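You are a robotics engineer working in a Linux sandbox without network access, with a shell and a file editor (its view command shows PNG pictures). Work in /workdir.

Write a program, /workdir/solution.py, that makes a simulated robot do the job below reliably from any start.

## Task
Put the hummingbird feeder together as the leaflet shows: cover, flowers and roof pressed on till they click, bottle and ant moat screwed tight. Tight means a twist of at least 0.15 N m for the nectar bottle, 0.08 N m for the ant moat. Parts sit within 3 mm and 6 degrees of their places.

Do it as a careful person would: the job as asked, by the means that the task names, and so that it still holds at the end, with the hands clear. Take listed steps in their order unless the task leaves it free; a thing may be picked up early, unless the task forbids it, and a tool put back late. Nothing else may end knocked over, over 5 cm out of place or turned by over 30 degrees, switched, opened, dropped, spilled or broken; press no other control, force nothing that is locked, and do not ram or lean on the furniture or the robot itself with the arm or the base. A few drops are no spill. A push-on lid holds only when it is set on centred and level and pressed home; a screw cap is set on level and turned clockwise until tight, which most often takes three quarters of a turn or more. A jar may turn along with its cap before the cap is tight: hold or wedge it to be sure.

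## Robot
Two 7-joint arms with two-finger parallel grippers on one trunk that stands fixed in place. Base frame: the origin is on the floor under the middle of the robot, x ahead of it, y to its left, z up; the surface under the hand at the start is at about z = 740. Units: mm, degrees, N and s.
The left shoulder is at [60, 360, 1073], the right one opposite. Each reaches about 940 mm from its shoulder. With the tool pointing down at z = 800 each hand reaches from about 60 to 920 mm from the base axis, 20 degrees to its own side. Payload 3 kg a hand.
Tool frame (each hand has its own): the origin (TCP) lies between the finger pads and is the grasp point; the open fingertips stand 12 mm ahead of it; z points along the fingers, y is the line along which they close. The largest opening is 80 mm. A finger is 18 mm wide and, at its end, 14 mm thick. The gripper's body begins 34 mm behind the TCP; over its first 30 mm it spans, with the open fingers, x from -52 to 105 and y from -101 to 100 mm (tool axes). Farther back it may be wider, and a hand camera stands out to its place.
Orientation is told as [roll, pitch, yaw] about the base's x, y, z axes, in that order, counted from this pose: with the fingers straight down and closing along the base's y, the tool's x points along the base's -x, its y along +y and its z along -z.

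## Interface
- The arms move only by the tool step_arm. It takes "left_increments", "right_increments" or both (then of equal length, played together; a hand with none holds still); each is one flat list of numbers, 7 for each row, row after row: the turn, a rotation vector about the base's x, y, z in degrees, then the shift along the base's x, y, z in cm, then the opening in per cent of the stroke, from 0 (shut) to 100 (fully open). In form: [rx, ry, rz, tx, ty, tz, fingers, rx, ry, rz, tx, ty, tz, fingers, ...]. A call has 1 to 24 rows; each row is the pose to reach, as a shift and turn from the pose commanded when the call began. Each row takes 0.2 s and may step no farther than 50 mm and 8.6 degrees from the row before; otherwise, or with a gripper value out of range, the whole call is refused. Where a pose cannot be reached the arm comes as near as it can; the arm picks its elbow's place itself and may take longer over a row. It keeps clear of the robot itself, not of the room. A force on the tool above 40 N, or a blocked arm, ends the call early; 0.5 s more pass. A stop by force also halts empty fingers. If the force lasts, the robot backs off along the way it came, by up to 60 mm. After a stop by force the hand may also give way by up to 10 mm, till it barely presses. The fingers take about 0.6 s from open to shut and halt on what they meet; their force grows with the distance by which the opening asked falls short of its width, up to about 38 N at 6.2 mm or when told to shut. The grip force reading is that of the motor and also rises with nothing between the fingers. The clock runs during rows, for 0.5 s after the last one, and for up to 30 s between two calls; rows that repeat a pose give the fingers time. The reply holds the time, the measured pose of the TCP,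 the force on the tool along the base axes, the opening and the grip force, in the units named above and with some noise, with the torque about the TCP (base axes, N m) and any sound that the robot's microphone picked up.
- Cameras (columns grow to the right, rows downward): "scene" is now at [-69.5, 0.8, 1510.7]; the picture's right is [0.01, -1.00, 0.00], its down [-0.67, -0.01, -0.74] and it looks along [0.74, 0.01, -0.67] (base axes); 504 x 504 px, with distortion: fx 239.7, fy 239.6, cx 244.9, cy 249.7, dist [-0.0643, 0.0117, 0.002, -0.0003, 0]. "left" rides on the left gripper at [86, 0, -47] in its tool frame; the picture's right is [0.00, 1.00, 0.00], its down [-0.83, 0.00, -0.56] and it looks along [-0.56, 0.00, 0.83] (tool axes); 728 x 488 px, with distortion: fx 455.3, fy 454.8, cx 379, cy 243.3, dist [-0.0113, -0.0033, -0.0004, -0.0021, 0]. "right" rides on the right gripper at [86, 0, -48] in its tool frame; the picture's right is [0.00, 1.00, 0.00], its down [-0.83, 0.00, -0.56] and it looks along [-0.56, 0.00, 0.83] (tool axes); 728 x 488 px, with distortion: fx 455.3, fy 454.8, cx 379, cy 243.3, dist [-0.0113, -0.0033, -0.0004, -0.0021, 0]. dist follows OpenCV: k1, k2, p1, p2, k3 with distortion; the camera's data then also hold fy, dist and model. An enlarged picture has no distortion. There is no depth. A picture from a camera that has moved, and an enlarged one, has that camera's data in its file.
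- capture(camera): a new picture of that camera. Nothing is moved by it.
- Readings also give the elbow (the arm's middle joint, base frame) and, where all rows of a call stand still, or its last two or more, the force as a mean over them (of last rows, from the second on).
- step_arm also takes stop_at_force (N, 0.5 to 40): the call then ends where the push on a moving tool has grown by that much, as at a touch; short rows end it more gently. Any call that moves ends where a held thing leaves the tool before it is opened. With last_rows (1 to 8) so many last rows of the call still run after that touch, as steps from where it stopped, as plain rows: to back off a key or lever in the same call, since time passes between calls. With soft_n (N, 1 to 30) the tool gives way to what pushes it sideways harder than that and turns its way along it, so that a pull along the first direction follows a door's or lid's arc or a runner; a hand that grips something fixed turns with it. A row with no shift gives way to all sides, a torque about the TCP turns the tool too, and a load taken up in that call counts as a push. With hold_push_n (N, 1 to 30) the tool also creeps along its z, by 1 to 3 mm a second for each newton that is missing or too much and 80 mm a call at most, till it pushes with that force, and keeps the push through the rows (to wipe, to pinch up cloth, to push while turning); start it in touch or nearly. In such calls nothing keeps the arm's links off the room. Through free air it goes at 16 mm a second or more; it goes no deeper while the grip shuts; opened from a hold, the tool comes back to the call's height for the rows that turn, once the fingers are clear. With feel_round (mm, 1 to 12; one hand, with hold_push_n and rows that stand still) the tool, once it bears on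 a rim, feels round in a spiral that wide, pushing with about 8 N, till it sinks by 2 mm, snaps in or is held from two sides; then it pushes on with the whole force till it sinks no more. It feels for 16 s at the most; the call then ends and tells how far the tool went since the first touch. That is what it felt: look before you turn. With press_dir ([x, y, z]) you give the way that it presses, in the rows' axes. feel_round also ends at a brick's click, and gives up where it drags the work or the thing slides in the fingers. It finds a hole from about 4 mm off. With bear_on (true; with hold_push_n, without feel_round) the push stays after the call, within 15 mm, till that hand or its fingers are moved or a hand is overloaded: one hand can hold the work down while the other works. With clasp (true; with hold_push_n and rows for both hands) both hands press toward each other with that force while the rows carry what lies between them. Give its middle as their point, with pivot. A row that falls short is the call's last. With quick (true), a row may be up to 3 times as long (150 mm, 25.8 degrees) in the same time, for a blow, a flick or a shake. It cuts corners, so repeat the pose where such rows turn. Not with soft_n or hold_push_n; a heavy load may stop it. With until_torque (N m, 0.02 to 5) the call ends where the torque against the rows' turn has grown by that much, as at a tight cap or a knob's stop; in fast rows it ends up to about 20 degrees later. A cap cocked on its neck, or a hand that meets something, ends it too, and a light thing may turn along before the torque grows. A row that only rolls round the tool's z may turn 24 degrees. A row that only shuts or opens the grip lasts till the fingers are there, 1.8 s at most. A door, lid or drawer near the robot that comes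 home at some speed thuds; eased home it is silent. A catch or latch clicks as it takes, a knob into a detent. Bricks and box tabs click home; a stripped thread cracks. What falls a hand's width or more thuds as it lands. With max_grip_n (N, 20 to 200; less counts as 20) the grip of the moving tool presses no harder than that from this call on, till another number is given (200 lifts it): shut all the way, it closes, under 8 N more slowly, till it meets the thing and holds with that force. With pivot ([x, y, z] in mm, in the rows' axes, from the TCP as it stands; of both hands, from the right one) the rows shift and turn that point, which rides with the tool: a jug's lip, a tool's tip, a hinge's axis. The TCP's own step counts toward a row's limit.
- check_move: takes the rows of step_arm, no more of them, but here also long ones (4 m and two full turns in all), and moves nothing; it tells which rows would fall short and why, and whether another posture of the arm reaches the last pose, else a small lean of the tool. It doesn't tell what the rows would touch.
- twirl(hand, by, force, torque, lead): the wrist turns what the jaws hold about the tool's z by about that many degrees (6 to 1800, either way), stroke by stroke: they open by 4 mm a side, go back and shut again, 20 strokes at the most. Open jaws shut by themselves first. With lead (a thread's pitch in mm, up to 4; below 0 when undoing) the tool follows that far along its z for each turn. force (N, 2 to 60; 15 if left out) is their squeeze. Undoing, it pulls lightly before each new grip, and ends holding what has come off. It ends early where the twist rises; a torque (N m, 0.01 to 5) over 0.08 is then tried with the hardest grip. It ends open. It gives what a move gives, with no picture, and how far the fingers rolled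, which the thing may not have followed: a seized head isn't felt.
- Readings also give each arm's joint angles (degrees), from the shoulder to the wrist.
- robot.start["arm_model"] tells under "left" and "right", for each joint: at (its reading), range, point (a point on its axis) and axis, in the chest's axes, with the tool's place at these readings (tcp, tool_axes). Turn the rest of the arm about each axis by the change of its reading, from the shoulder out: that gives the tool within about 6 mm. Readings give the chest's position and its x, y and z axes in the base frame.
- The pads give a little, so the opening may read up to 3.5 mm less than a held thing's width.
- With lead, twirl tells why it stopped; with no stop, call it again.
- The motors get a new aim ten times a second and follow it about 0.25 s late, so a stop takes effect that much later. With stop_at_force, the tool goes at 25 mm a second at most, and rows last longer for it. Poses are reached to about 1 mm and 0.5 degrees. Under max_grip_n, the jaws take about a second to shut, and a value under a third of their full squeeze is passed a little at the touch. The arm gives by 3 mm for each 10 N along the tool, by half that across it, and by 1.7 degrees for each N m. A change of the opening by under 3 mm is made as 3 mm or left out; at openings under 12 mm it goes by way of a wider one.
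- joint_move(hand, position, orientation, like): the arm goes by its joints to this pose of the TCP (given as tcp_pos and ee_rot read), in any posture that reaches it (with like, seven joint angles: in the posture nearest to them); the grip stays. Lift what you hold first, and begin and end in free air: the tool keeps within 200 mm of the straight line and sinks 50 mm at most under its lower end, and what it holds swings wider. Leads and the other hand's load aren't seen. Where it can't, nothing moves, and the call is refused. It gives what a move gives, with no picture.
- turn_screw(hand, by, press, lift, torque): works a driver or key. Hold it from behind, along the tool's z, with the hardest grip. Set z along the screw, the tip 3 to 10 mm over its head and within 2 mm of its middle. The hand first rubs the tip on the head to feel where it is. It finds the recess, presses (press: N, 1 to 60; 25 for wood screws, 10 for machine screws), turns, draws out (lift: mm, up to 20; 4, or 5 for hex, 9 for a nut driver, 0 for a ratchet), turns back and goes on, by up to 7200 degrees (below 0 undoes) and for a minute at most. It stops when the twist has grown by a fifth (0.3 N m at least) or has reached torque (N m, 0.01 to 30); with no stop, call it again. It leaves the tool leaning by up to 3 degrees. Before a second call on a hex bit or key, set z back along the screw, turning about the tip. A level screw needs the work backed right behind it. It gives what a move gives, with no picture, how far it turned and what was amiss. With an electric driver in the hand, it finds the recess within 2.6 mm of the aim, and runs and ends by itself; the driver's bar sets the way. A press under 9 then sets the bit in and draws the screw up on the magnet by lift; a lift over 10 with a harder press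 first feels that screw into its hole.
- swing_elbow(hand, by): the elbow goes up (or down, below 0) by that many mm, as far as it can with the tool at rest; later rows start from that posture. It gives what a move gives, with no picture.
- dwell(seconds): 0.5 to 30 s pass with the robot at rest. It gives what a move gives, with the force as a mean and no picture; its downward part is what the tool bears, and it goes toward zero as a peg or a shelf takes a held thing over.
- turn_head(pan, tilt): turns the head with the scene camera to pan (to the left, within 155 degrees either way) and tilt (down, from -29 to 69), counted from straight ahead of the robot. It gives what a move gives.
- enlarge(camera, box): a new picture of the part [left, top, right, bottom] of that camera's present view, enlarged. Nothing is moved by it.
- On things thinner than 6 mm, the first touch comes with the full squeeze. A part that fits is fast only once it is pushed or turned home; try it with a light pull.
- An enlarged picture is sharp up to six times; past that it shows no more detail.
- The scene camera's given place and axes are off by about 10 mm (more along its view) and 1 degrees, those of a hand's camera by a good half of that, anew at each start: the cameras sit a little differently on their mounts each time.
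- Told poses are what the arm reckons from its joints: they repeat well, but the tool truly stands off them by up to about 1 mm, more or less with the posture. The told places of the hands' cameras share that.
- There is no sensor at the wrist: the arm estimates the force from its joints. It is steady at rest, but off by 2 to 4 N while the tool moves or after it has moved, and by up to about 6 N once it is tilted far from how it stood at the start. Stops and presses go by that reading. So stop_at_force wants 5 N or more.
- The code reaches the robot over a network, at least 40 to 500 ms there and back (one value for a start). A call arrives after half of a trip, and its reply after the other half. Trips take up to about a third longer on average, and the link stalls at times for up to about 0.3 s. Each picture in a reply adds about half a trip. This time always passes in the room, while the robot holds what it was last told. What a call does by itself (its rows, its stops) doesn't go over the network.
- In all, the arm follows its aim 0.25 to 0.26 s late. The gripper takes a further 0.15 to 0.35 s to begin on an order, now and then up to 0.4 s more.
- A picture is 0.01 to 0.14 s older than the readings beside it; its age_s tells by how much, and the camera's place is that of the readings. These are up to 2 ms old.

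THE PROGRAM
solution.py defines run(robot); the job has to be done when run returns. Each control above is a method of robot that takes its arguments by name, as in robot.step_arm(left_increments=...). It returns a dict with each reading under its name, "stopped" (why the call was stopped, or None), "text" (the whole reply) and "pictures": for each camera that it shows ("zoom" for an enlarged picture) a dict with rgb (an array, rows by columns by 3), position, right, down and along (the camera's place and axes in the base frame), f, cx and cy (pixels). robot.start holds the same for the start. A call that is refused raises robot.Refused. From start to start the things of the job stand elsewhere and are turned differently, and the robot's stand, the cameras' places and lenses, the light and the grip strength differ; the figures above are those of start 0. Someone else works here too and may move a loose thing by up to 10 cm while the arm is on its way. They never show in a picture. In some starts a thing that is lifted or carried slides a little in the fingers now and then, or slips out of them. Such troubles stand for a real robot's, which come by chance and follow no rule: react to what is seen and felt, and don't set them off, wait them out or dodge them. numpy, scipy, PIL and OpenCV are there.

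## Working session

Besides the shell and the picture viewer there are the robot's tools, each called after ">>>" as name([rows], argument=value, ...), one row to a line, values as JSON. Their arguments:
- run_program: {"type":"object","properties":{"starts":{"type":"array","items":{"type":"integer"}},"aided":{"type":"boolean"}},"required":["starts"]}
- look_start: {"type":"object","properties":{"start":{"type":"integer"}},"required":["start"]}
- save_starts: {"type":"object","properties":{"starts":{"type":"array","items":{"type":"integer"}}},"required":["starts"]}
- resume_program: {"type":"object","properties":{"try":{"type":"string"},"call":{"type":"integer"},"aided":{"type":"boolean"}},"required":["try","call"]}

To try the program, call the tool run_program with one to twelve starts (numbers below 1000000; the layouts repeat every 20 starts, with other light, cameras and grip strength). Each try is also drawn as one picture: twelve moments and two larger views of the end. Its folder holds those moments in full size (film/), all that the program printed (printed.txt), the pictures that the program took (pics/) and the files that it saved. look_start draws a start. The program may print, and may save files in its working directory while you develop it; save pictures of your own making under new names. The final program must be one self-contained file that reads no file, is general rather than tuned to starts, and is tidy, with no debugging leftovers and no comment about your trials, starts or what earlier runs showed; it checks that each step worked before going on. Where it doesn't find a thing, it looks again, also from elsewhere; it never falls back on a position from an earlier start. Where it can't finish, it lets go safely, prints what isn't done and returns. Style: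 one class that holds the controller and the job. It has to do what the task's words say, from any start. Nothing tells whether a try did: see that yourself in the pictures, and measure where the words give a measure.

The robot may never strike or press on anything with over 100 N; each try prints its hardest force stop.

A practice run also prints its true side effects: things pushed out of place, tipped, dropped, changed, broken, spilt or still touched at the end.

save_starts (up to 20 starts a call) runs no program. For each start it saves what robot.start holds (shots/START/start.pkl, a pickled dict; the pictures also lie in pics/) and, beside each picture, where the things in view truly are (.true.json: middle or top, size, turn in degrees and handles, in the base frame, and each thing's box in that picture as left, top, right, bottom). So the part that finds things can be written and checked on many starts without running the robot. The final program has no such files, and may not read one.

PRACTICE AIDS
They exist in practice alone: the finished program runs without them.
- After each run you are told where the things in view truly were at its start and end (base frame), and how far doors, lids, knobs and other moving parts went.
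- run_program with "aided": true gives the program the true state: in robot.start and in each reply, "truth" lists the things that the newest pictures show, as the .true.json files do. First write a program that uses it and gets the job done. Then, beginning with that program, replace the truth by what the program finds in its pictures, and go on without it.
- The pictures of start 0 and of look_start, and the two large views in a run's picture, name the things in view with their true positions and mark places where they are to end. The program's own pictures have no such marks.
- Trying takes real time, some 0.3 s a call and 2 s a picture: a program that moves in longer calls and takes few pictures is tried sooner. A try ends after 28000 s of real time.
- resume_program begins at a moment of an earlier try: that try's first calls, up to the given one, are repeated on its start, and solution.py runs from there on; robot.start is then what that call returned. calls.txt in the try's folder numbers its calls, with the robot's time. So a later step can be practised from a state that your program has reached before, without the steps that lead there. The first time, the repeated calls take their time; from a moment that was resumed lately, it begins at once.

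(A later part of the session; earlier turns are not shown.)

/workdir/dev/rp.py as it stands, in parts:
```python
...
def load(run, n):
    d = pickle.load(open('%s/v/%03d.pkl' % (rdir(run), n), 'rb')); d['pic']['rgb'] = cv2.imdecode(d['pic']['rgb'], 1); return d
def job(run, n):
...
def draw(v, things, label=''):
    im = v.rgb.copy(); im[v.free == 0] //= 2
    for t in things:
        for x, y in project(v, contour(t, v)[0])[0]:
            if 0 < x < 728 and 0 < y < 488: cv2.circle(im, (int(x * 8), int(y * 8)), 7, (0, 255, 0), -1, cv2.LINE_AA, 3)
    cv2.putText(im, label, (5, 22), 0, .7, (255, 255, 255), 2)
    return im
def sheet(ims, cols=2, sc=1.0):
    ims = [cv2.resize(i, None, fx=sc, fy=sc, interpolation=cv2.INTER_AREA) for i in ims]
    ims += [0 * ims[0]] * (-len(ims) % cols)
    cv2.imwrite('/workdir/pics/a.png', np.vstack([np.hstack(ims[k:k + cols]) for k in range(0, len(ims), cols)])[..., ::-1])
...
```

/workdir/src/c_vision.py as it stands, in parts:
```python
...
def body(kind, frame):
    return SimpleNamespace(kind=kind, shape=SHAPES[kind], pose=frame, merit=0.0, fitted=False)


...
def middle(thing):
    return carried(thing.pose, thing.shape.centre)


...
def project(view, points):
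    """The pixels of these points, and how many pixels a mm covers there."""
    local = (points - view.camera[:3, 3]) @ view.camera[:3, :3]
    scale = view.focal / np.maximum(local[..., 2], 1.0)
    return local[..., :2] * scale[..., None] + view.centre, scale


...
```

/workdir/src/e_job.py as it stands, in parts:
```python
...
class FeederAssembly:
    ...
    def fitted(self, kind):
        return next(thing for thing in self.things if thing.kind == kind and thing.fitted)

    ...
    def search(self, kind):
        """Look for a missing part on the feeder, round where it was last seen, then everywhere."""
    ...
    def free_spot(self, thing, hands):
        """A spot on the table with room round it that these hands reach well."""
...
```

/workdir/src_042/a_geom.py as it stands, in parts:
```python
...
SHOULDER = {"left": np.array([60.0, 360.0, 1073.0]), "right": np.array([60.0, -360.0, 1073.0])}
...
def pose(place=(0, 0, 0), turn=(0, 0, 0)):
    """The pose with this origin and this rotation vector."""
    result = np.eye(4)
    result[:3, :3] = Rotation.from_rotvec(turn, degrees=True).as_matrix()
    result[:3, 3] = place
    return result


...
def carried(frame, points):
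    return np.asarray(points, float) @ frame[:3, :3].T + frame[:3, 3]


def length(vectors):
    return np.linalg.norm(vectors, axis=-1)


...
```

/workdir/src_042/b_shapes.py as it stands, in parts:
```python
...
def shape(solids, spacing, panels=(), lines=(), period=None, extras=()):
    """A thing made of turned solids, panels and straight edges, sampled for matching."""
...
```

>>> run_program(starts=[105,106,103], aided=true)

```text
start 105: the program ran to its end; ended at 172 s after 155 calls; force stops 0; side effects: none; picture: runs/043_start105/film.png
truly, at the start (base frame, mm): feeder basin middle [703.0, 182.0, 757.0], turned 5.0 degrees; perch ring middle [629.0, 538.0, 757.0], turned -93.0 degrees; neck washer middle [551.0, 397.0, 754.0], turned -93.0 degrees; feeder cover middle [655.0, -55.0, 762.0], turned -90.0 degrees; feeder flower middle [528.0, -18.0, 759.0], turned -90.0 degrees; feeder flower middle [394.0, -113.0, 752.0], turned -41.0 degrees; feeder flower middle [557.0, -67.0, 756.0], turned 165.0 degrees; feeder flower middle [377.0, -201.0, 752.0], turned -33.0 degrees; feeder flower middle [528.0, -242.0, 759.0], turned 2.0 degrees; nectar bottle middle [670.0, -165.0, 808.0], turned -90.0 degrees; copper roof middle [676.0, 390.0, 769.0], turned -93.0 degrees; ant moat middle [610.0, -235.0, 775.0], turned -90.0 degrees; flower tray middle [610.0, -130.0, 751.0], turned -90.0 degrees; perch tray middle [627.0, 493.0, 748.0], turned -93.0 degrees
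truly, at the end (base frame, mm): feeder basin middle [703.0, 182.0, 757.0], turned 5.0 degrees; perch ring middle [629.0, 538.0, 757.0], turned -93.0 degrees; neck washer middle [557.0, 378.0, 751.0], turned -111.0 degrees; feeder cover middle [655.0, -55.0, 762.0], turned -90.0 degrees; feeder flower middle [528.0, -18.0, 759.0], turned -90.0 degrees; feeder flower middle [394.0, -113.0, 752.0], turned -41.0 degrees; feeder flower middle [557.0, -67.0, 756.0], turned 165.0 degrees; feeder flower middle [377.0, -201.0, 752.0], turned -33.0 degrees; feeder flower middle [528.0, -242.0, 759.0], turned 2.0 degrees; nectar bottle middle [670.0, -165.0, 808.0], turned -90.0 degrees; copper roof middle [676.0, 390.0, 769.0], turned -93.0 degrees; ant moat middle [610.0, -235.0, 775.0], turned -90.0 degrees; perch tray middle [627.0, 493.0, 748.0], turned -93.0 degrees; flower tray middle [610.0, -130.0, 751.0], turned -90.0 degrees; feeder leaflet middle [921.0, 278.0, 873.0], turned -98.0 degrees; yellow t-shirt middle [560.0, 802.0, 762.0], its own corners (two of the hem, then the upper outer ends) [[583.0, 751.0, 743.0], [554.0, 806.0, 742.0], [622.0, 834.0, 741.0], [445.0, 758.0, 741.0]], the middle of its top edge [525.0, 847.0, 742.0], 22% lying open
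dz0.0 z765.7 ask25.3 w25.5 f2.8  w25.5 ok in hand [-0.5 -1.4 11.1] tilt 1
dz0.0 z765.4 ask24.4 w24.5 f4.3 STOP w24.5 ok in hand [ 0.4 -1.1 11.7] tilt 0
dz0.0 z766.2 ask23.5 w23.8 f6.2  w23.8 ok in hand [ 0.  -0.9 11.2] tilt 1
dz0.0 z765.4 ask22.5 w22.4 f9.1 STOP w22.4 ok in hand [ 0.6 -1.1 11.1] tilt 1
dz1.0 z766.8 ask25.3 w24.5 f4.7 STOP w24.5 ok in hand [-0.1 -1.5 11.7] tilt 0
dz1.0 z766.4 ask24.4 w24.1 f5.1 STOP w24.1 ok in hand [-0.1 -1.3 11.4] tilt 1
dz1.0 z766.8 ask23.5 w24.1 f4.9  w24.1 ok in hand [-0.4 -1.3 12.8] tilt 1
dz1.0 z767.3 ask22.5 w23.1 f6.4  w23.1 ok in hand [ 2.9 -1.5 13. ] tilt 0
dz1.8 z767.6 ask25.3 w25.2 f2.3  w25.2 ok in hand [-0.1 -1.  12.6] tilt 2
dz1.8 z767.6 ask24.4 w24.1 f0.1  w24.1 ok in hand [-0.5 -1.6 28.6] tilt 32
dz1.8 z767.3 ask23.5 w23.4 f0.1  w23.4 ok in hand [-0.5 -2.6 29.4] tilt 28
dz1.8 z768.1 ask22.5 w22.4 f0.1  w22.4 ok in hand [ 0.1 -3.  29.4] tilt 24
dz2.6 z768.6 ask25.3 w25.2 f0.0  w25.2 ok in hand [ 0.1 -0.6 30.5] tilt 24
dz2.6 z768.3 ask24.4 w24.1 f0.1  w24.1 ok in hand [-0.8 -2.1 31. ] tilt 22
off block

start 106: the program ran to its end; ended at 316 s after 221 calls; force stops 0; side effects: none; picture: runs/043_start106/film.png
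truly, at the start (base frame, mm): feeder basin middle [631.0, 134.0, 757.0], turned -166.0 degrees; perch ring middle [581.0, 474.0, 757.0], turned -75.0 degrees; neck washer middle [551.0, 315.0, 754.0], turned -75.0 degrees; feeder cover middle [655.0, -105.0, 762.0], turned -90.0 degrees; feeder flower middle [528.0, -68.0, 759.0], turned -90.0 degrees; feeder flower middle [406.0, -125.0, 752.0], turned -14.0 degrees; feeder flower middle [436.0, -203.0, 752.0], turned 42.0 degrees; feeder flower middle [560.0, -200.0, 756.0], turned 107.0 degrees; feeder flower middle [528.0, -292.0, 759.0], turned 2.0 degrees; nectar bottle middle [670.0, -215.0, 808.0], turned -90.0 degrees; copper roof middle [672.0, 348.0, 769.0], turned -75.0 degrees; ant moat middle [610.0, -285.0, 775.0], turned -90.0 degrees; feeder leaflet middle [904.0, 138.0, 873.0], turned -91.0 degrees; flower tray middle [610.0, -180.0, 751.0], turned -90.0 degrees; perch tray middle [593.0, 430.0, 748.0], turned -75.0 degrees
truly, at the end (base frame, mm): feeder basin middle [631.0, 134.0, 757.0], turned -166.0 degrees; perch ring middle [581.0, 473.0, 757.0], turned -75.0 degrees; neck washer middle [552.0, 312.0, 754.0], turned -90.0 degrees; feeder cover middle [655.0, -105.0, 762.0], turned -90.0 degrees; feeder flower middle [528.0, -68.0, 759.0], turned -90.0 degrees; feeder flower middle [406.0, -125.0, 752.0], turned -14.0 degrees; feeder flower middle [436.0, -203.0, 752.0], turned 42.0 degrees; feeder flower middle [560.0, -200.0, 756.0], turned 107.0 degrees; feeder flower middle [528.0, -292.0, 759.0], turned 2.0 degrees; nectar bottle middle [670.0, -215.0, 808.0], turned -90.0 degrees; copper roof middle [672.0, 348.0, 769.0], turned -75.0 degrees; ant moat middle [610.0, -285.0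, 775.0], turned -90.0 degrees; perch tray middle [593.0, 430.0, 748.0], turned -75.0 degrees; flower tray middle [610.0, -180.0, 751.0], turned -90.0 degrees; feeder leaflet middle [904.0, 138.0, 873.0], turned -91.0 degrees; yellow t-shirt middle [560.0, 752.0, 762.0], its own corners (two of the hem, then the upper outer ends) [[583.0, 701.0, 743.0], [554.0, 756.0, 742.0], [622.0, 784.0, 741.0], [445.0, 708.0, 741.0]], the middle of its top edge [525.0, 797.0, 742.0], 22% lying open
dz0.0 z766.1 ask25.3 w25.6 f2.5  w25.6 ok in hand [-0.6  0.7 11.3] tilt 0
dz0.0 z766.6 ask24.4 w25.0 f2.4  w25.0 ok in hand [-0.2 -0.5 11.8] tilt 0
dz0.0 z766.0 ask23.5 w24.0 f5.0  w24.0 ok in hand [-0.1  0.2 12.3] tilt 0
dz0.0 z765.7 ask22.5 w23.4 f6.3  w23.4 ok in hand [-0.2  0.5 11. ] tilt 1
dz1.0 z766.9 ask25.3 w24.0 f4.1 STOP w24.0 ok in hand [ 1.6  0.  12.3] tilt 0
dz1.0 z767.0 ask24.4 w25.0 f3.4  w25.0 ok in hand [-1.1 -0.1 13.1] tilt 1
dz1.0 z767.2 ask23.5 w23.4 f5.8 STOP w23.4 ok in hand [-0.5 -0.1 13.2] tilt 0
dz1.0 z766.6 ask22.5 w23.7 f5.6  w23.4 ok in hand [ 1.   0.1 12.1] tilt 0
dz1.8 z767.6 ask25.3 w24.0 f3.5  w24.0 ok in hand [ 0.5 -0.2 13.1] tilt 0
dz1.8 z767.7 ask24.4 w23.7 f4.1  w23.7 ok in hand [ 0.5 -0.1 13.9] tilt 0
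dz1.8 z767.3 ask23.5 w24.3 f3.2  w24.3 ok in hand [-0.2 -0.  13.4] tilt 0
dz1.8 z767.6 ask22.5 w23.4 f4.5  w23.4 ok in hand [ 0.2 -0.2 13.3] tilt 0
dz2.6 z768.4 ask25.3 w25.0 f0.7  w25.0 ok in hand [ 0.1  0.7 28.5] tilt 0
dz2.6 z768.2 ask24.4 w23.7 f3.8 STOP w22.7 ok in hand [ 0.3 -1.2 28.5] tilt 0
dz2.6 z768.7 ask23.5 w23.4 f5.0  w22.4 LEFT in hand [ 0.2  0.1 28.4] tilt 0
dz2.6 z768.4 ask22.5 w23.4 f4.1  w22.4 LEFT in hand [-0.3  0.4 27.7] tilt 0
dz-0.8 z765.6 ask25.3 w25.0 f1.1  w25.3 ok in hand [-0.3 -0.5 10.8] tilt 0
dz-0.8 z765.4 ask24.4 w24.6 f2.2  w24.6 ok in hand [-0.1  0.3 10.7] tilt 0
dz-0.8 z765.3 ask23.5 w23.0 f5.3 STOP w23.0 ok in hand [-0.2  0.1 10.1] tilt 0
dz-0.8 z764.5 ask22.5 w22.7 f5.8  w22.7 ok in hand [-0.3  0.1  9.8] tilt 0

start 103: the program ran to its end; ended at 250 s after 221 calls; force stops 0; side effects: none; picture: runs/043_start103/film.png
truly, at the start (base frame, mm): feeder basin middle [746.0, 196.0, 757.0], turned -112.0 degrees; perch ring middle [734.0, 524.0, 757.0], turned -94.0 degrees; neck washer middle [654.0, 384.0, 754.0], turned -94.0 degrees; feeder cover middle [763.0, -51.0, 762.0], turned -93.0 degrees; feeder flower middle [638.0, -7.0, 759.0], turned -93.0 degrees; feeder flower middle [454.0, -99.0, 752.0], turned 138.0 degrees; feeder flower middle [659.0, -166.0, 755.0], turned -16.0 degrees; feeder flower middle [603.0, -179.0, 756.0], turned -129.0 degrees; feeder flower middle [627.0, -231.0, 759.0], turned -1.0 degrees; nectar bottle middle [772.0, -161.0, 808.0], turned -93.0 degrees; copper roof middle [779.0, 375.0, 769.0], turned -94.0 degrees; ant moat middle [709.0, -228.0, 775.0], turned -93.0 degrees; flower tray middle [714.0, -123.0, 751.0], turned -93.0 degrees; perch tray middle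 [731.0, 479.0, 748.0], turned -94.0 degrees
truly, at the end (base frame, mm): feeder basin middle [746.0, 196.0, 757.0], turned -112.0 degrees; perch ring middle [734.0, 524.0, 757.0], turned -94.0 degrees; neck washer middle [650.0, 380.0, 754.0], turned -109.0 degrees; feeder cover middle [763.0, -51.0, 762.0], turned -93.0 degrees; feeder flower middle [638.0, -7.0, 759.0], turned -93.0 degrees; feeder flower middle [454.0, -99.0, 752.0], turned 138.0 degrees; feeder flower middle [659.0, -166.0, 755.0], turned -16.0 degrees; feeder flower middle [603.0, -179.0, 756.0], turned -129.0 degrees; feeder flower middle [627.0, -231.0, 759.0], turned -1.0 degrees; nectar bottle middle [772.0, -161.0, 808.0], turned -93.0 degrees; copper roof middle [779.0, 375.0, 769.0], turned -94.0 degrees; ant moat middle [709.0, -228.0, 775.0], turned -93.0 degrees; perch tray middle [731.0, 479.0, 748.0], turned -94.0 degrees; flower tray middle [714.0, -123.0, 751.0], turned -93.0 degrees; feeder leaflet middle [1029.0, 222.0, 873.0], turned -89.0 degrees; yellow t-shirt middle [660.0, 802.0, 762.0], its own corners (two of the hem, then the upper outer ends) [[683.0, 751.0, 743.0], [654.0, 806.0, 742.0], [722.0, 834.0, 741.0], [545.0, 758.0, 741.0]], the middle of its top edge [625.0, 847.0, 742.0], 22% lying open
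dz0.0 z765.4 ask25.3 w25.4 f2.2  w25.4 ok in hand [-0.1  0.1 11.2] tilt 1
dz0.0 z765.8 ask24.4 w25.2 f2.7  w25.2 ok in hand [ 0.4 -0.1 11.2] tilt 2
dz0.0 z765.6 ask23.5 w24.2 f4.5  w24.2 ok in hand [ 0.8 -0.1 11.1] tilt 0
dz0.0 z765.6 ask22.5 w23.5 f5.7  w23.5 ok in hand [ 1.3  0.1 10.9] tilt 0
dz1.0 z766.6 ask25.3 w24.2 f3.7 STOP w24.4 ok in hand [-0.5 -0.3 11.5] tilt 1
dz1.0 z767.1 ask24.4 w25.0 f3.1  w25.0 ok in hand [ 0.1 -0.4 13.2] tilt 0
dz1.0 z766.6 ask23.5 w24.1 f5.0  w24.1 ok in hand [ 0.5  0.  11.9] tilt 0
dz1.0 z766.7 ask22.5 w23.4 f5.5  w23.4 ok in hand [ 0.5  0.1 12. ] tilt 1
dz1.8 z767.7 ask25.3 w23.2 f5.2 STOP w26.2 ok in hand [ 0.2  0.3 27.8] tilt 0
dz1.8 z767.5 ask24.4 w25.0 f3.0  w25.0 ok in hand [-0.6 -0.2 13.1] tilt 0
dz1.8 z767.5 ask23.5 w23.4 f5.9 STOP w23.4 ok in hand [-0.9 -0.3 13.1] tilt 0
dz1.8 z767.7 ask22.5 w23.6 f5.2  w23.8 ok in hand [-0.5  0.3 13.2] tilt 1
dz2.6 z768.7 ask25.3 w23.9 f3.6  w26.0 ok in hand [-0.2 -0.3 27.9] tilt 0
dz2.6 z768.1 ask24.4 w24.6 f2.6  w24.6 ok in hand [-2.3  0.1 13.1] tilt 0
dz2.6 z768.5 ask23.5 w24.2 f2.6  w23.6 LEFT in hand [-0.   0.3 28.3] tilt 0
dz2.6 z768.1 ask22.5 w23.6 f4.4  w23.6 ok in hand [ 1.1 -0.4 13.9] tilt 0
dz-0.8 z765.5 ask25.3 w23.9 f3.4  w23.9 ok in hand [ 0.2  0.1 10.8] tilt 0
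dz-0.8 z764.9 ask24.4 w24.5 f2.3 STOP w24.5 ok in hand [ 0.3  0.4 10.1] tilt 0
dz-0.8 z765.5 ask23.5 w24.2 f3.0  w24.2 ok in hand [ 0.1  0.1 11.3] tilt 0
dz-0.8 z765.1 ask22.5 w23.4 f5.0  w23.4 ok in hand [ 0.  -0.4 10.5] tilt 1
```

```bash
cd /workdir; python3 - <<'E'
exec(open('dev/rp.py').read())
ims=[]
for n in (54,55,56,57,58,59):
    j,v=job('042_103',n); t=body('washer',pose((488,121,750.5))); im=draw(v,[],'%d'%n); x,y=project(v,middle(t))[0]; cv2.circle(im,(int(x),int(y)),45,(0,255,255),1); ims.append(im)
sheet(ims,2)
E
```

```text
(no output)
```

View /workdir/pics/a.png

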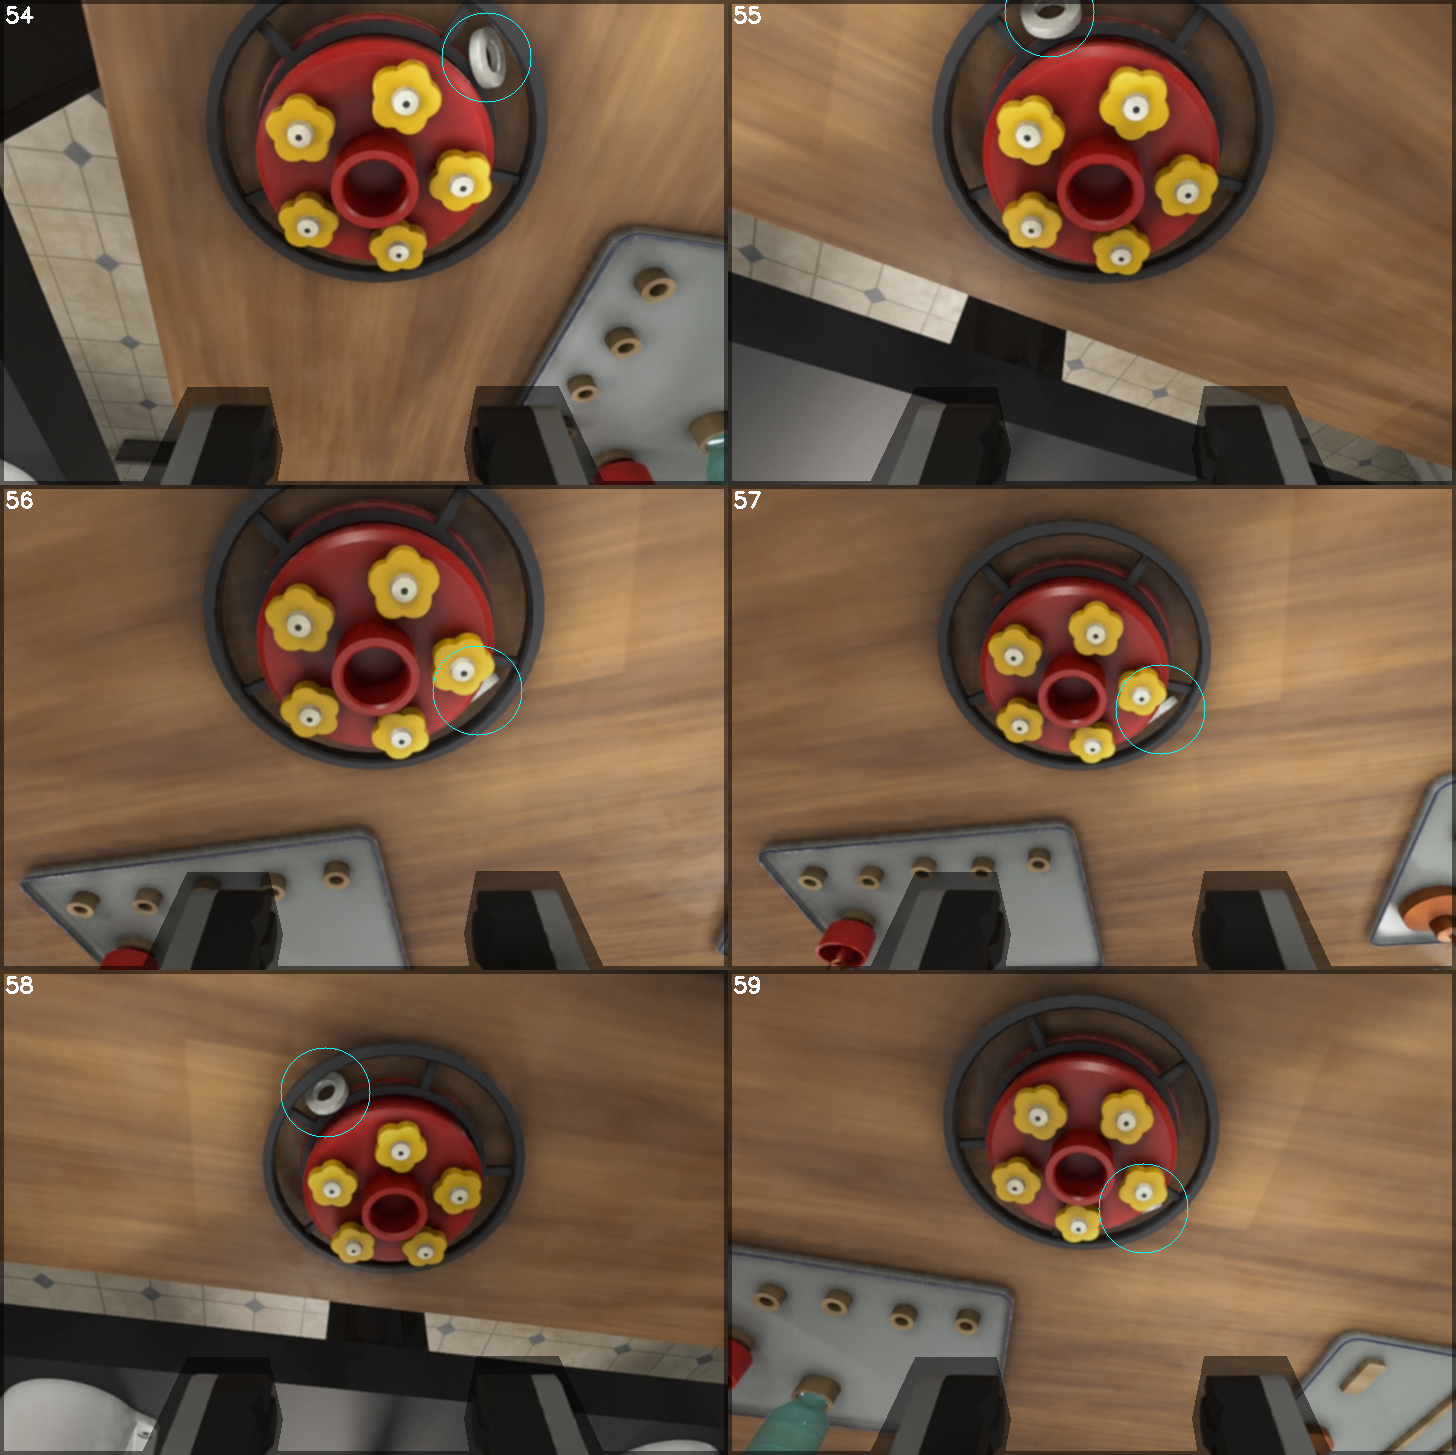

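```bash
cd /workdir; ls runs | tr '\n' ' '; echo; sed -n '/===== lay_in washer/,/===== screw/p' runs/041_start3/log.txt | grep -E "ARM|held|INHAND|RAISE|measure|deliv" | sed -E "s/ F \[.*\] w / w /; s/the commanded pose.*//" | cut -c1-190 | head -12; grep -h "INHAND washer" runs/038*/log.txt runs/041*/log.txt | cut -c1-140 | head -50; grep -B3 -A3 "left the tool" runs/042_start110/log.txt | cut -c1-200; grep -B3 -A3 "RAISE" runs/042_start110/log.txt | cut -c1-200
```

```text
002_start0 003_start0 004_start0 005_start3 006_start17 007_start17 008_start17 009_start17 010_start17 011_start17 012_start17 013_start17 014_start17 015_start17 016_start17 017_start17 018_start10 018_start11 018_start16 018_start2 019_start24 019_start27 019_start28 019_start32 019_start35 019_start39 020_start0 020_start17 021_start0 021_start10 021_start17 021_start4 022_start0 022_start10 022_start4 023_start0 023_start10 023_start11 023_start4 024_start11 025_start0 025_start10 025_start11 025_start17 025_start2 025_start4 026_start0 027_start0 028_start1 028_start12 028_start3 028_start5 028_start6 028_start7 028_start8 028_start9 029_start1 029_start13 029_start14 029_start15 029_start16 029_start18 029_start19 029_start3 029_start5 029_start7 030_start5 031_start5 032_start5 033_start5 034_start5 035_start5 036_start5 037_start5 038_start0 038_start10 038_start11 038_start12 038_start16 038_start17 038_start19 038_start2 038_start4 038_start5 038_start7 038_start8 039_start16 040_start16 041_start1 041_start10 041_start13 041_start14 041_start15 041_start16 041_start18 041_start19 041_start3 041_start4 041_start6 041_start9 042_start100 042_start101 042_start102 042_start103 042_start104 042_start105 042_start106 042_start107 042_start108 042_start109 042_start110 042_start111 043_start103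 043_start105 043_start106 
 426.5 c204    ARM left {'stop_at_force': 7} [654.0, 385.0, 766.1] [0.2, -0.1, -18.0] w 41.9 []
 427.7 c205    ARM left {} [652.8, 384.3, 766.1] [0.0, 0.3, -18.0] w 23.8 []
 427.7 c206    held True m0.60 washer [653.3 384.1 752. ] T0.0 y-0 m0.76 ERR [-0.7  0.1 -0.5] trueT0 y-94 change [0. 0. 0.] [-0.  0.  0.]
 429.5 c207     INHAND washer true [-1.3  0.1 11.4] believed [-0.6  0.  11.6] tilt 0 slant0 z796
 429.5 c208    held True m0.49 washer [653.3 384.1 782.3] T0.0 y-0 m0.76 ERR [-0.7  0.1 -0.2] trueT0 y-94 change [0. 0. 0.] [-0.  0.  0.]
 432.6 c209      INHAND washer true [11.8 10.8 67.2] believed [-0.6  0.  11.6] tilt 0 slant0 z874
 432.6 c209      ARM left {} [452.5, 67.7, 874.1] [0.0, 0.4, -84.0] w 22.8 ['stopped in row 11 (left hand): the held thing left the tool; 
 432.6 c209      RAISE move RuntimeError('the arm was stopped on its way')
 432.6 c210    held False m0.03 washer [452.6  67.2 860. ] T0.1 y-66 m0.76 ERR [ -9.4 -13.9  55.5] trueT0 y-156 change [0. 0. 0.] [-0.  0.  0.]
 434.3 c211    ARM left {} [452.7, 67.8, 874.1] [0.0, 0.3, -83.9] w 41.9 []
 450.2 c220    ARM left {'stop_at_force': 7} [461.0, 83.3, 819.6] [0.0, 0.1, -71.8] w 41.9 []
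 451.4 c221    ARM left {} [461.1, 83.4, 819.6] [0.0, 0.1, -71.8] w 24.0 []
 440.0 c217     INHAND washer true [ 0.4 -0.5 11.8] believed [ 0.6  0.  11.7] tilt 0 slant0 z796
 558.3 c231     INHAND washer true [-1.1  0.3 11.4] believed [ 0.1  0.  11.1] tilt 1 slant0 z796
 452.4 c214     INHAND washer true [-1.4 -0.1 11.7] believed [-0.2 -0.1 11.4] tilt 0 slant0 z796
 798.8 c282     INHAND washer true [ 0.  -0.1 11.3] believed [-0.3  0.  11.7] tilt 0 slant0 z796
 802.3 c285   INHAND washer true [-0.5 -0.5 52. ] believed [-0.3  0.  11.7] tilt 0 slant0 z806
 808.3 c288      INHAND washer true [189.5 214.5 120.1] believed [-0.3  0.  11.7] tilt 0 slant0 z874
 849.7 c310     INHAND washer true [-0.6 -0.5 11. ] believed [-0.2 -0.  11.3] tilt 1 slant0 z796
 444.2 c210     INHAND washer true [ 0.4 -0.  10.8] believed [ 0.2 -0.  10.8] tilt 0 slant0 z795
 436.3 c209     INHAND washer true [-0.2  0.3 12.4] believed [-0.  -0.  11.8] tilt 0 slant0 z796
 455.6 c200     INHAND washer true [-0.4 -0.4 10.8] believed [-0.  -0.  11.1] tilt 2 slant0 z796
 676.9 c285     INHAND washer true [-0.7  1.2 11. ] believed [-0. -0. 11.] tilt 0 slant0 z795
 679.6 c288   INHAND washer true [-0.7  0.9 70.7] believed [-0. -0. 11.] tilt 0 slant0 z825
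 684.1 c291      INHAND washer true [181.2 185.9 118.2] believed [-0. -0. 11.] tilt 0 slant0 z873
 716.0 c313     INHAND washer true [-0.4  0.3 11.4] believed [ 0.1 -0.  11.6] tilt 1 slant0 z796
 577.5 c224     INHAND washer true [-0.9  0.2 12. ] believed [ 0.3 -0.  12.2] tilt 0 slant0 z797
 467.0 c210     INHAND washer true [ 0.8 -0.2 11.7] believed [ 0.5 -0.  11.7] tilt 0 slant0 z796
 510.3 c229     INHAND washer true [-0.6 -0.3 10.8] believed [ 0.5 -0.  11.3] tilt 0 slant0 z796
 443.6 c211     INHAND washer true [-0.4 -0.4 11.5] believed [ 0.2  0.  11.2] tilt 0 slant0 z796
 404.0 c194     INHAND washer true [-1.1 -0.1 11.8] believed [-0.  -0.  11.4] tilt 0 slant0 z796
 534.1 c233     INHAND washer true [-2.   0.2 11. ] believed [-0.2 -0.  11. ] tilt 1 slant0 z795
 537.5 c236   INHAND washer true [-1.8  1.7 65.1] believed [-0.2 -0.  11. ] tilt 17 slant0 z815
 562.8 c252     INHAND washer true [-1.8  0.5 12.4] believed [-0.7  0.  12.4] tilt 19 slant13 z793
 565.7 c254      INHAND washer true [-2.2  0.6 13. ] believed [-0.7  0.  12.4] tilt 2 slant6 z874
 463.5 c222     INHAND washer true [-0.3 -0.4 11.3] believed [ 0.3  0.  11.5] tilt 0 slant0 z796
 454.1 c216     INHAND washer true [-0.2 -0.2 11.1] believed [ 0.  -0.  11.3] tilt 0 slant0 z796
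 452.0 c219     INHAND washer true [-0.6 -0.2 11. ] believed [ 0.  -0.  11.4] tilt 0 slant0 z796
 455.5 c222   INHAND washer true [-0.9 -0.5 84.1] believed [ 0.  -0.  11.4] tilt 0 slant0 z826
 521.8 c257     INHAND washer true [ 0.1  0.3 10.6] believed [ 0.3  0.  10.9] tilt 0 slant0 z784
 603.5 c255     INHAND washer true [-0.4  0.7 11.4] believed [-0.1 -0.  11.7] tilt 1 slant0 z796
 527.5 c234     INHAND washer true [-0.6 -0.4 11.8] believed [ 0.1 -0.  11.7] tilt 0 slant0 z797
 509.9 c223     INHAND washer true [-1.3 -0.7 11.7] believed [-0.3  0.  11.6] tilt 1 slant0 z797
 520.9 c230    INHAND washer true [ 0.5  0.  11.6] believed [-0.3  0.  11.6] tilt 1 slant0 z817
 429.5 c207     INHAND washer true [-1.3  0.1 11.4] believed [-0.6  0.  11.6] tilt 0 slant0 z796
 432.6 c209      INHAND washer true [11.8 10.8 67.2] believed [-0.6  0.  11.6] tilt 0 slant0 z874
 453.3 c223     INHAND washer true [-3.1  0.1 13.6] believed [-0.6 -0.  11.2] tilt 0 slant0 z850
 553.4 c218      INHAND washer true [-0.9 -0.3 11.2] believed [-2.8  0.1 11.8] tilt 0 slant1 z874
 679.0 c258     INHAND washer true [-1.2 -0.3 11.1] believed [-0.1 -0.  11.6] tilt 0 slant0 z796
 447.8 c233     INHAND washer true [-0.4  0.8 11.4] believed [ 0.1  0.  11.1] tilt 0 slant0 z795
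 837.4 c401    JOINTS [135.9, -65.8, -117.9, 106.5, -71.5, 58.4, -2.0]
 842.2 c403      ARM right {} [454.7, 109.5, 1014.9] [-0.2, 0.1, 93.5] F [-1.1, 0.5, -0.2] M [-0.08, -0.1, -0.11] w 48.9 ['right hand out of reach, approached as far as the arm can: row 12 (row 12: jo
 842.2 c403      JOINTS [163.8, -56.9, -92.3, 104.2, -58.3, 80.5, -9.0]
 842.2 c403      RAISE move RuntimeError('the arm was stopped on its way')
 843.6 c404    JOINTS [163.5, -54.3, -89.2, 101.1, -54.9, 84.2, -10.4]
 850.4 c405    JOINTS joint_move [-16.5, 51.1, 88.8, 101.2, -51.9, 82.1, -12.1]
 851.8 c407     LOOK 77 right [ 434.5  141.6 1033. ] tw-1 sl0 j7 -12.3 cpu222
```

```bash
cd /workdir; for s in 100 101 102 103 104 105 106 107 108 109 110 111; do python3 - $s <<'E'
import pickle,glob,sys,re
d='runs/042_start'+sys.argv[1]
c=[re.search(r' c(\d+) ',l).group(1) for l in open(d+'/log.txt') if '===== lay_in washer' in l][0]
import types
st=pickle.load(open(f'{d}/v/state_c{c}.pkl','rb'))
print(sys.argv[1],[(t['kind'],t['pose'][:2,3].round().tolist()) for t in st['things'] if t['kind'] in('perch tray','flower tray','leaflet')])
E
done; grep "perch tray" runs/042_start105/log.txt | cut -c1-150 | head; sed -n '/===== lay_in ring/,/===== press/p' runs/042_start104/log.txt | sed -E "s/ F \[.*\] w / w /; s/the commanded pose.*//" | cut -c1-190 | head -24;  sed -n '/RAISE hover/,$p' runs/042_start111/log.txt | head -0; grep -B22 -A12 "RAISE hover" runs/042_start111/log.txt | sed -E "s/ F \[.*\] w / w /; s/the commanded pose.*//" | cut -c1-170
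```

```text
100 [('perch tray', [710.0, 475.0]), ('leaflet', [921.0, 103.0]), ('flower tray', [717.0, -134.0])]
101 [('flower tray', [610.0, -83.0]), ('perch tray', [624.0, 535.0]), ('leaflet', [806.0, 188.0])]
102 [('leaflet', [823.0, 243.0]), ('perch tray', [595.0, 552.0]), ('flower tray', [607.0, -77.0])]
103 [('leaflet', [935.0, 209.0]), ('perch tray', [731.0, 479.0]), ('flower tray', [713.0, -124.0])]
104 [('perch tray', [740.0, 485.0]), ('leaflet', [898.0, 175.0]), ('flower tray', [720.0, -127.0])]
105 [('leaflet', [829.0, 291.0]), ('flower tray', [609.0, -132.0])]
106 [('flower tray', [609.0, -180.0]), ('leaflet', [1002.0, 462.0]), ('perch tray', [591.0, 430.0])]
107 [('perch tray', [625.0, 448.0]), ('leaflet', [848.0, 197.0]), ('flower tray', [610.0, -130.0])]
108 [('leaflet', [946.0, 258.0]), ('flower tray', [709.0, -80.0]), ('perch tray', [715.0, 542.0])]
109 [('perch tray', [675.0, 494.0]), ('flower tray', [692.0, -131.0]), ('leaflet', [868.0, 197.0])]
110 [('perch tray', [684.0, 474.0]), ('leaflet', [864.0, 205.0]), ('flower tray', [659.0, -130.0])]
111 [('leaflet', [941.0, 277.0]), ('flower tray', [718.0, -30.0]), ('perch tray', [730.0, 597.0])]
   7.2 c5    new perch tray [ 591.7 -595.8  740. ] T0.0 y-90 m0.55
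 417.5 c207    new perch tray [629.8 582.3 740.1] T0.0 y177 m0.63
 425.4 c209    observe False perch tray [629.8 582.3 740.1] T0.0 y177 m0.63
 498.4 c256    observe False perch tray [629.8 582.3 740.1] T0.0 y177 m0.63
 510.1 c264    observe False perch tray [629.8 582.3 740.1] T0.0 y177 m0.63
 521.4 c272    observe False perch tray [629.8 582.3 740.1] T0.0 y177 m0.63
 532.8 c280    observe True perch tray [629.4 575.1 740.2] T0.0 y177 m0.52
 544.0 c288    observe False perch tray [629.4 575.1 740.2] T0.0 y177 m0.52
 143.4 c47  ===== lay_in ring
 143.4 c47    plan left ring [740.4 528.6 752.9] T0.0 y-19 m0.83 cost14.3 open14 slant0 pitch0 gz16.0 tw-1
 148.3 c49    LOOK 17 left [689.2 460.6 878.3] tw-1 sl0 j7 -60.5 cpu95
 148.3 c49    observe True ring [740.6 529.6 752.1] T0.0 y-19 m0.77
 148.3 c49    observe True perch tray [739.6 484.6 740.1] T0.0 y-1 m0.67
 148.3 c49    plan left ring [740.6 529.6 752.1] T0.0 y-19 m0.77 cost14.3 open14 slant0 pitch0 gz16.0 tw-1
 152.0 c51    LOOK 18 left [689.3 462.1 802.4] tw-1 sl0 j7 -63.1 cpu97
 152.0 c51    observe True ring [739.8 530.6 752.1] T0.0 y-19 m0.77
 152.0 c51    plan left ring [740.2 530.1 752.1] T0.0 y-19 m0.77 cost14.3 open14 slant0 pitch0 gz16.0 tw-1
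 158.5 c53    ARM left {'stop_at_force': 7} [688.8, 462.6, 770.4] [0.2, 0.0, -37.3] w 14.3 []
 159.7 c54    ARM left {} [688.8, 462.9, 769.5] [-0.1, 0.0, -37.3] w 0.0 []
 159.7 c54    RAISE fetch RuntimeError('the fingers did not get the ring')
 159.7 c54    FORGET ring [739.9 529.7 752.1] T0.0 y-19 m0.77
 161.1 c55    ARM left {} [689.1, 462.4, 770.4] [0.0, 0.0, -37.3] w 13.8 []
 165.2 c58    LOOK 19 left [691.  561.5 979.5] tw-6 sl0 j7 -62.5 cpu99
 165.2 c58    new ring [714.4 543.6 752.4] T0.5 y11 m0.81
 165.2 c58    plan left ring [714.4 543.6 752.4] T0.5 y11 m0.81 cost14.4 open14 slant1 pitch0 gz16.0 tw10
 175.6 c60    LOOK 20 left [676.8 466.6 877.3] tw10 sl1 j7 -51.1 cpu107
 175.6 c60    observe True ring [714.4 543.6 752.5] T0.0 y11 m0.82
 175.6 c60    observe True perch tray [740.3 485.1 740.1] T0.0 y-1 m0.68
 175.6 c60    plan left ring [714.4 543.6 752.5] T0.0 y11 m0.82 cost14.3 open14 slant0 pitch0 gz16.0 tw10
 180.3 c62    LOOK 21 left [678.2 466.8 802.9] tw10 sl0 j7 -53.7 cpu109
 180.3 c62    observe True ring [714.1 543.7 752.6] T0.0 y10 m0.80
 180.3 c62    plan left ring [714.2 543.7 752.6] T0.0 y10 m0.80 cost14.3 open14 slant0 pitch0 gz16.0 tw10
 445.4 c202     feeder False cover [438.6  57.  768. ] T0.0 y23 m0.86 merit 0.46
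 448.9 c204     LOOK 49 right [ 493.1   15.6 1046.2] tw57 sl0 j7 -90.4 cpu166
 448.9 c204     feeder True cover [438.7  57.9 768. ] T0.0 y23 m0.86 merit 0.75
 453.7 c206     LOOK 50 right [466.1  26.2 854.8] tw50 sl18 j7 -81.8 cpu168
 453.7 c206     held True m0.68 flower [464.   28.2 829.9] T0.5 y-26 m0.84 change [ 0.1 -0.3 -0. ] [-0.6  0.1  3.9]
 453.7 c206     feeder False cover [438.7  57.9 768. ] T0.0 y23 m0.86 merit 0.44
 457.1 c208     LOOK 51 right [ 493.4   16.7 1046.4] tw57 sl0 j7 -90.7 cpu169
 457.1 c208     feeder True cover [438.7  58.  768. ] T0.0 y23 m0.86 merit 0.75
 461.9 c210     LOOK 52 right [466.4  26.1 854.6] tw46 sl18 j7 -77.8 cpu172
 461.9 c210     held True m0.70 flower [464.7  28.3 829.6] T0.4 y-31 m0.84 change [ 0.1 -0.1 -0.1] [-0.1 -0.1 -0.3]
 461.9 c210     feeder False cover [438.7  58.  768. ] T0.0 y23 m0.86 merit 0.45
 465.3 c212     LOOK 53 right [ 490.1   13.1 1046.7] tw53 sl0 j7 -87.6 cpu173
 465.3 c212     feeder True cover [438.7  58.1 768. ] T0.0 y23 m0.86 merit 0.76
 470.2 c214     LOOK 54 right [466.5  26.3 854.2] tw47 sl19 j7 -78.6 cpu175
 470.2 c214     held True m0.72 flower [464.8  28.6 829.2] T0.3 y-30 m0.84 change [ 0.1 -0.   0. ] [ 0.1 -0.1  0.3]
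 470.2 c214     feeder False cover [438.7  58.1 768. ] T0.0 y23 m0.86 merit 0.45
 473.6 c216     LOOK 55 right [ 490.4   14.  1046.1] tw54 sl0 j7 -87.9 cpu176
 473.6 c216     feeder True cover [438.5  58.2 768. ] T0.0 y23 m0.86 merit 0.75
 473.6 c216      site [ 430. -190.  740.]
 483.9 c218      ARM right {'stop_at_force': 7} [429.3, -192.5, 767.3] [0.3, -17.9, 69.7] w 26.9 ['stopped in row 11 (right hand): touch']
 485.0 c219      ARM right {} [429.3, -192.5, 767.2] [0.3, -17.9, 69.7] w 38.2 []
 486.9 c220      FORGET flower [ 429.8 -189.9  742.3] T1.1 y-89 m0.84
 486.9 c220     RAISE hover RuntimeError('the flower needs another grip')
 490.6 c223    LOOK 56 right [ 416.6 -247.1  980.1] tw14 sl0 j7 -35.2 cpu180
 490.6 c223    new flower [ 431.2 -189.6  741.8] T1.0 y5 m0.89
 490.6 c223    plan right flower [ 431.2 -189.6  741.8] T1.0 y5 m0.89 cost4.8 open40 slant1 pitch0 gz19.4 tw-11
 499.6 c225    LOOK 57 right [ 431.  -187.1  870.9] tw-12 sl1 j7 -31.0 cpu187
 499.6 c225    observe True flower [ 430.3 -187.2  739.4] T0.0 y5 m0.92
 499.6 c225    plan right flower [ 430.3 -187.2  739.4] T0.0 y5 m0.92 cost4.5 open40 slant0 pitch0 gz19.4 tw-11
 503.1 c226     JOINTS [-111.9, -19.2, 145.2, 150.8, 40.5, 16.9, -63.7]
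 503.1 c227    LOOK 58 right [ 430.7 -187.1  793.9] tw-11 sl0 j7 -63.7 cpu189
 503.1 c227    observe True flower [ 429.9 -187.3  739.5] T0.0 y5 m0.87
 503.1 c227    plan right flower [ 430.1 -187.3  739.5] T0.0 y5 m0.87 cost4.5 open40 slant0 pitch0 gz19.4 tw-11
 506.5 c228     JOINTS [-114.1, -21.0, 148.0, 150.1, 43.7, 16.0, -66.1]
 508.9 c229    ARM right {'stop_at_force': 7} [430.4, -186.9, 759.2] [0.0, -0.2, 59.2] w 41.0 []
```

```bash
cd /workdir; cat > /tmp/t.py <<'E'
exec(open('dev/rp.py').read())
import re
for d in sorted(glob.glob('runs/042_start*')+glob.glob('runs/041_start1?')):
    run=os.path.basename(d).replace('start','')
    L=open(d+'/log.txt').read(); i=L.find('===== lay_in washer'); n=int(re.search(r'LOOK (\d+)',L[i:]).group(1))
    j,v=job(run,n); cover=j.fitted('cover'); j.grip=None
    j.things=[t for t in j.things if t.kind!='washer']
    s=j.free_spot(cover,SHOULDER); pts=np.vstack([carried(t.pose,t.shape.bulk) for t in j.things if not t.fitted])
    print(run,cover.pose[:2,3],s[:2],'shift %.0f room %.0f high %.0f'%(length((s-cover.pose[:3,3])[:2]),length(pts[:,:2]-s[:2]).min(),length(pts[pts[:,2]>815,:2]-s[:2]).min()),[int(length((s-h)[:2])) for h in SHOULDER.values()], end=' | ')
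    print(*['%s %s %s'%(m.group(1)[:2],m.group(2).replace(' ','')[:0],m.group(3)) for m in re.finditer(r'new (perch tray|flower tray|leaflet) \[(.*?)\].* m([\d.]+)',L)])
E
python3 /tmp/t.py; grep -h "leaflet" runs/042_start106/log.txt | cut -c1-140
```

```text
041_10 [436.4 120.5] [430. -80.] shift 201 room 104 high 274 [574, 464] | le  0.83 pe  0.82 fl  0.74
041_13 [482.1  58.2] [ 430. -180.] shift 244 room 154 high 323 [654, 411] | le  0.85 pe  0.76 fl  0.74
041_14 [429.2 200.6] [430. -20.] shift 221 room 130 high 288 [530, 502] | le  0.78 pe  0.75 fl  0.71
041_15 [428.8  97.5] [630.  80.] shift 202 room 111 high 235 [635, 720] | pe  0.84 le  0.82 fl  0.68
041_16 [481.9  80.8] [670.  30.] shift 195 room 109 high 223 [693, 724] | le  0.85 pe  0.79 fl  0.75
041_18 [461.7 164.6] [630. 110.] shift 177 room 91 high 251 [622, 738] | le  0.83 pe  0.77 fl  0.76
041_19 [441.6 190.4] [430.  10.] shift 181 room 88 high 264 [509, 523] | le  0.86 pe  0.79 fl  0.65
042_100 [483.3 130.5] [ 440. -110.] shift 244 room 153 high 309 [604, 454] | pe  0.79 le  0.74 fl  0.71
042_101 [433.5 198.4] [600. 150.] shift 173 room 83 high 246 [579, 742] | fl  0.84 pe  0.79 le  0.78
042_102 [431.  207.1] [590. 160.] shift 166 room 88 high 252 [566, 742] | le  0.84 pe  0.83 fl  0.76
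042_103 [439.5  68.9] [ 430. -170.] shift 239 room 155 high 313 [646, 415] | le  0.84 pe  0.77 fl  0.74
042_104 [472.7  99.7] [ 440. -140.] shift 242 room 156 high 314 [628, 439] | pe  0.85 le  0.77 fl  0.71
042_105 [461.6 166.2] [630. 110.] shift 178 room 91 high 208 [622, 738] | le  0.86 fl  0.81 pe  0.55 pe  0.63
042_106 [430.7 108.1] [630.  80.] shift 201 room 110 high 269 [635, 720] | fl  0.79 le  0.77 pe  0.77 pe  0.76 pe  0.84
042_107 [430.9 159.8] [610. 120.] shift 183 room 100 high 263 [600, 730] | pe  0.77 le  0.75 fl  0.73
042_108 [452.8 139.6] [ 430. -100.] shift 241 room 154 high 285 [590, 452] | le  0.84 fl  0.78 pe  0.77
042_109 [461.7 120.2] [ 430. -110.] shift 232 room 137 high 298 [598, 446] | pe  0.74 fl  0.72 le  0.72
042_110 [432.  138.8] [430. -60.] shift 199 room 104 high 281 [559, 476] | pe  0.84 le  0.82 fl  0.78
042_111 [439.5  57.5] [ 430. -190.] shift 248 room 150 high 338 [662, 407] | le  0.80 fl  0.77 pe  0.76
   9.3 c5    new leaflet [1001.8  462.3  740. ] T0.0 y-59 m0.77
```

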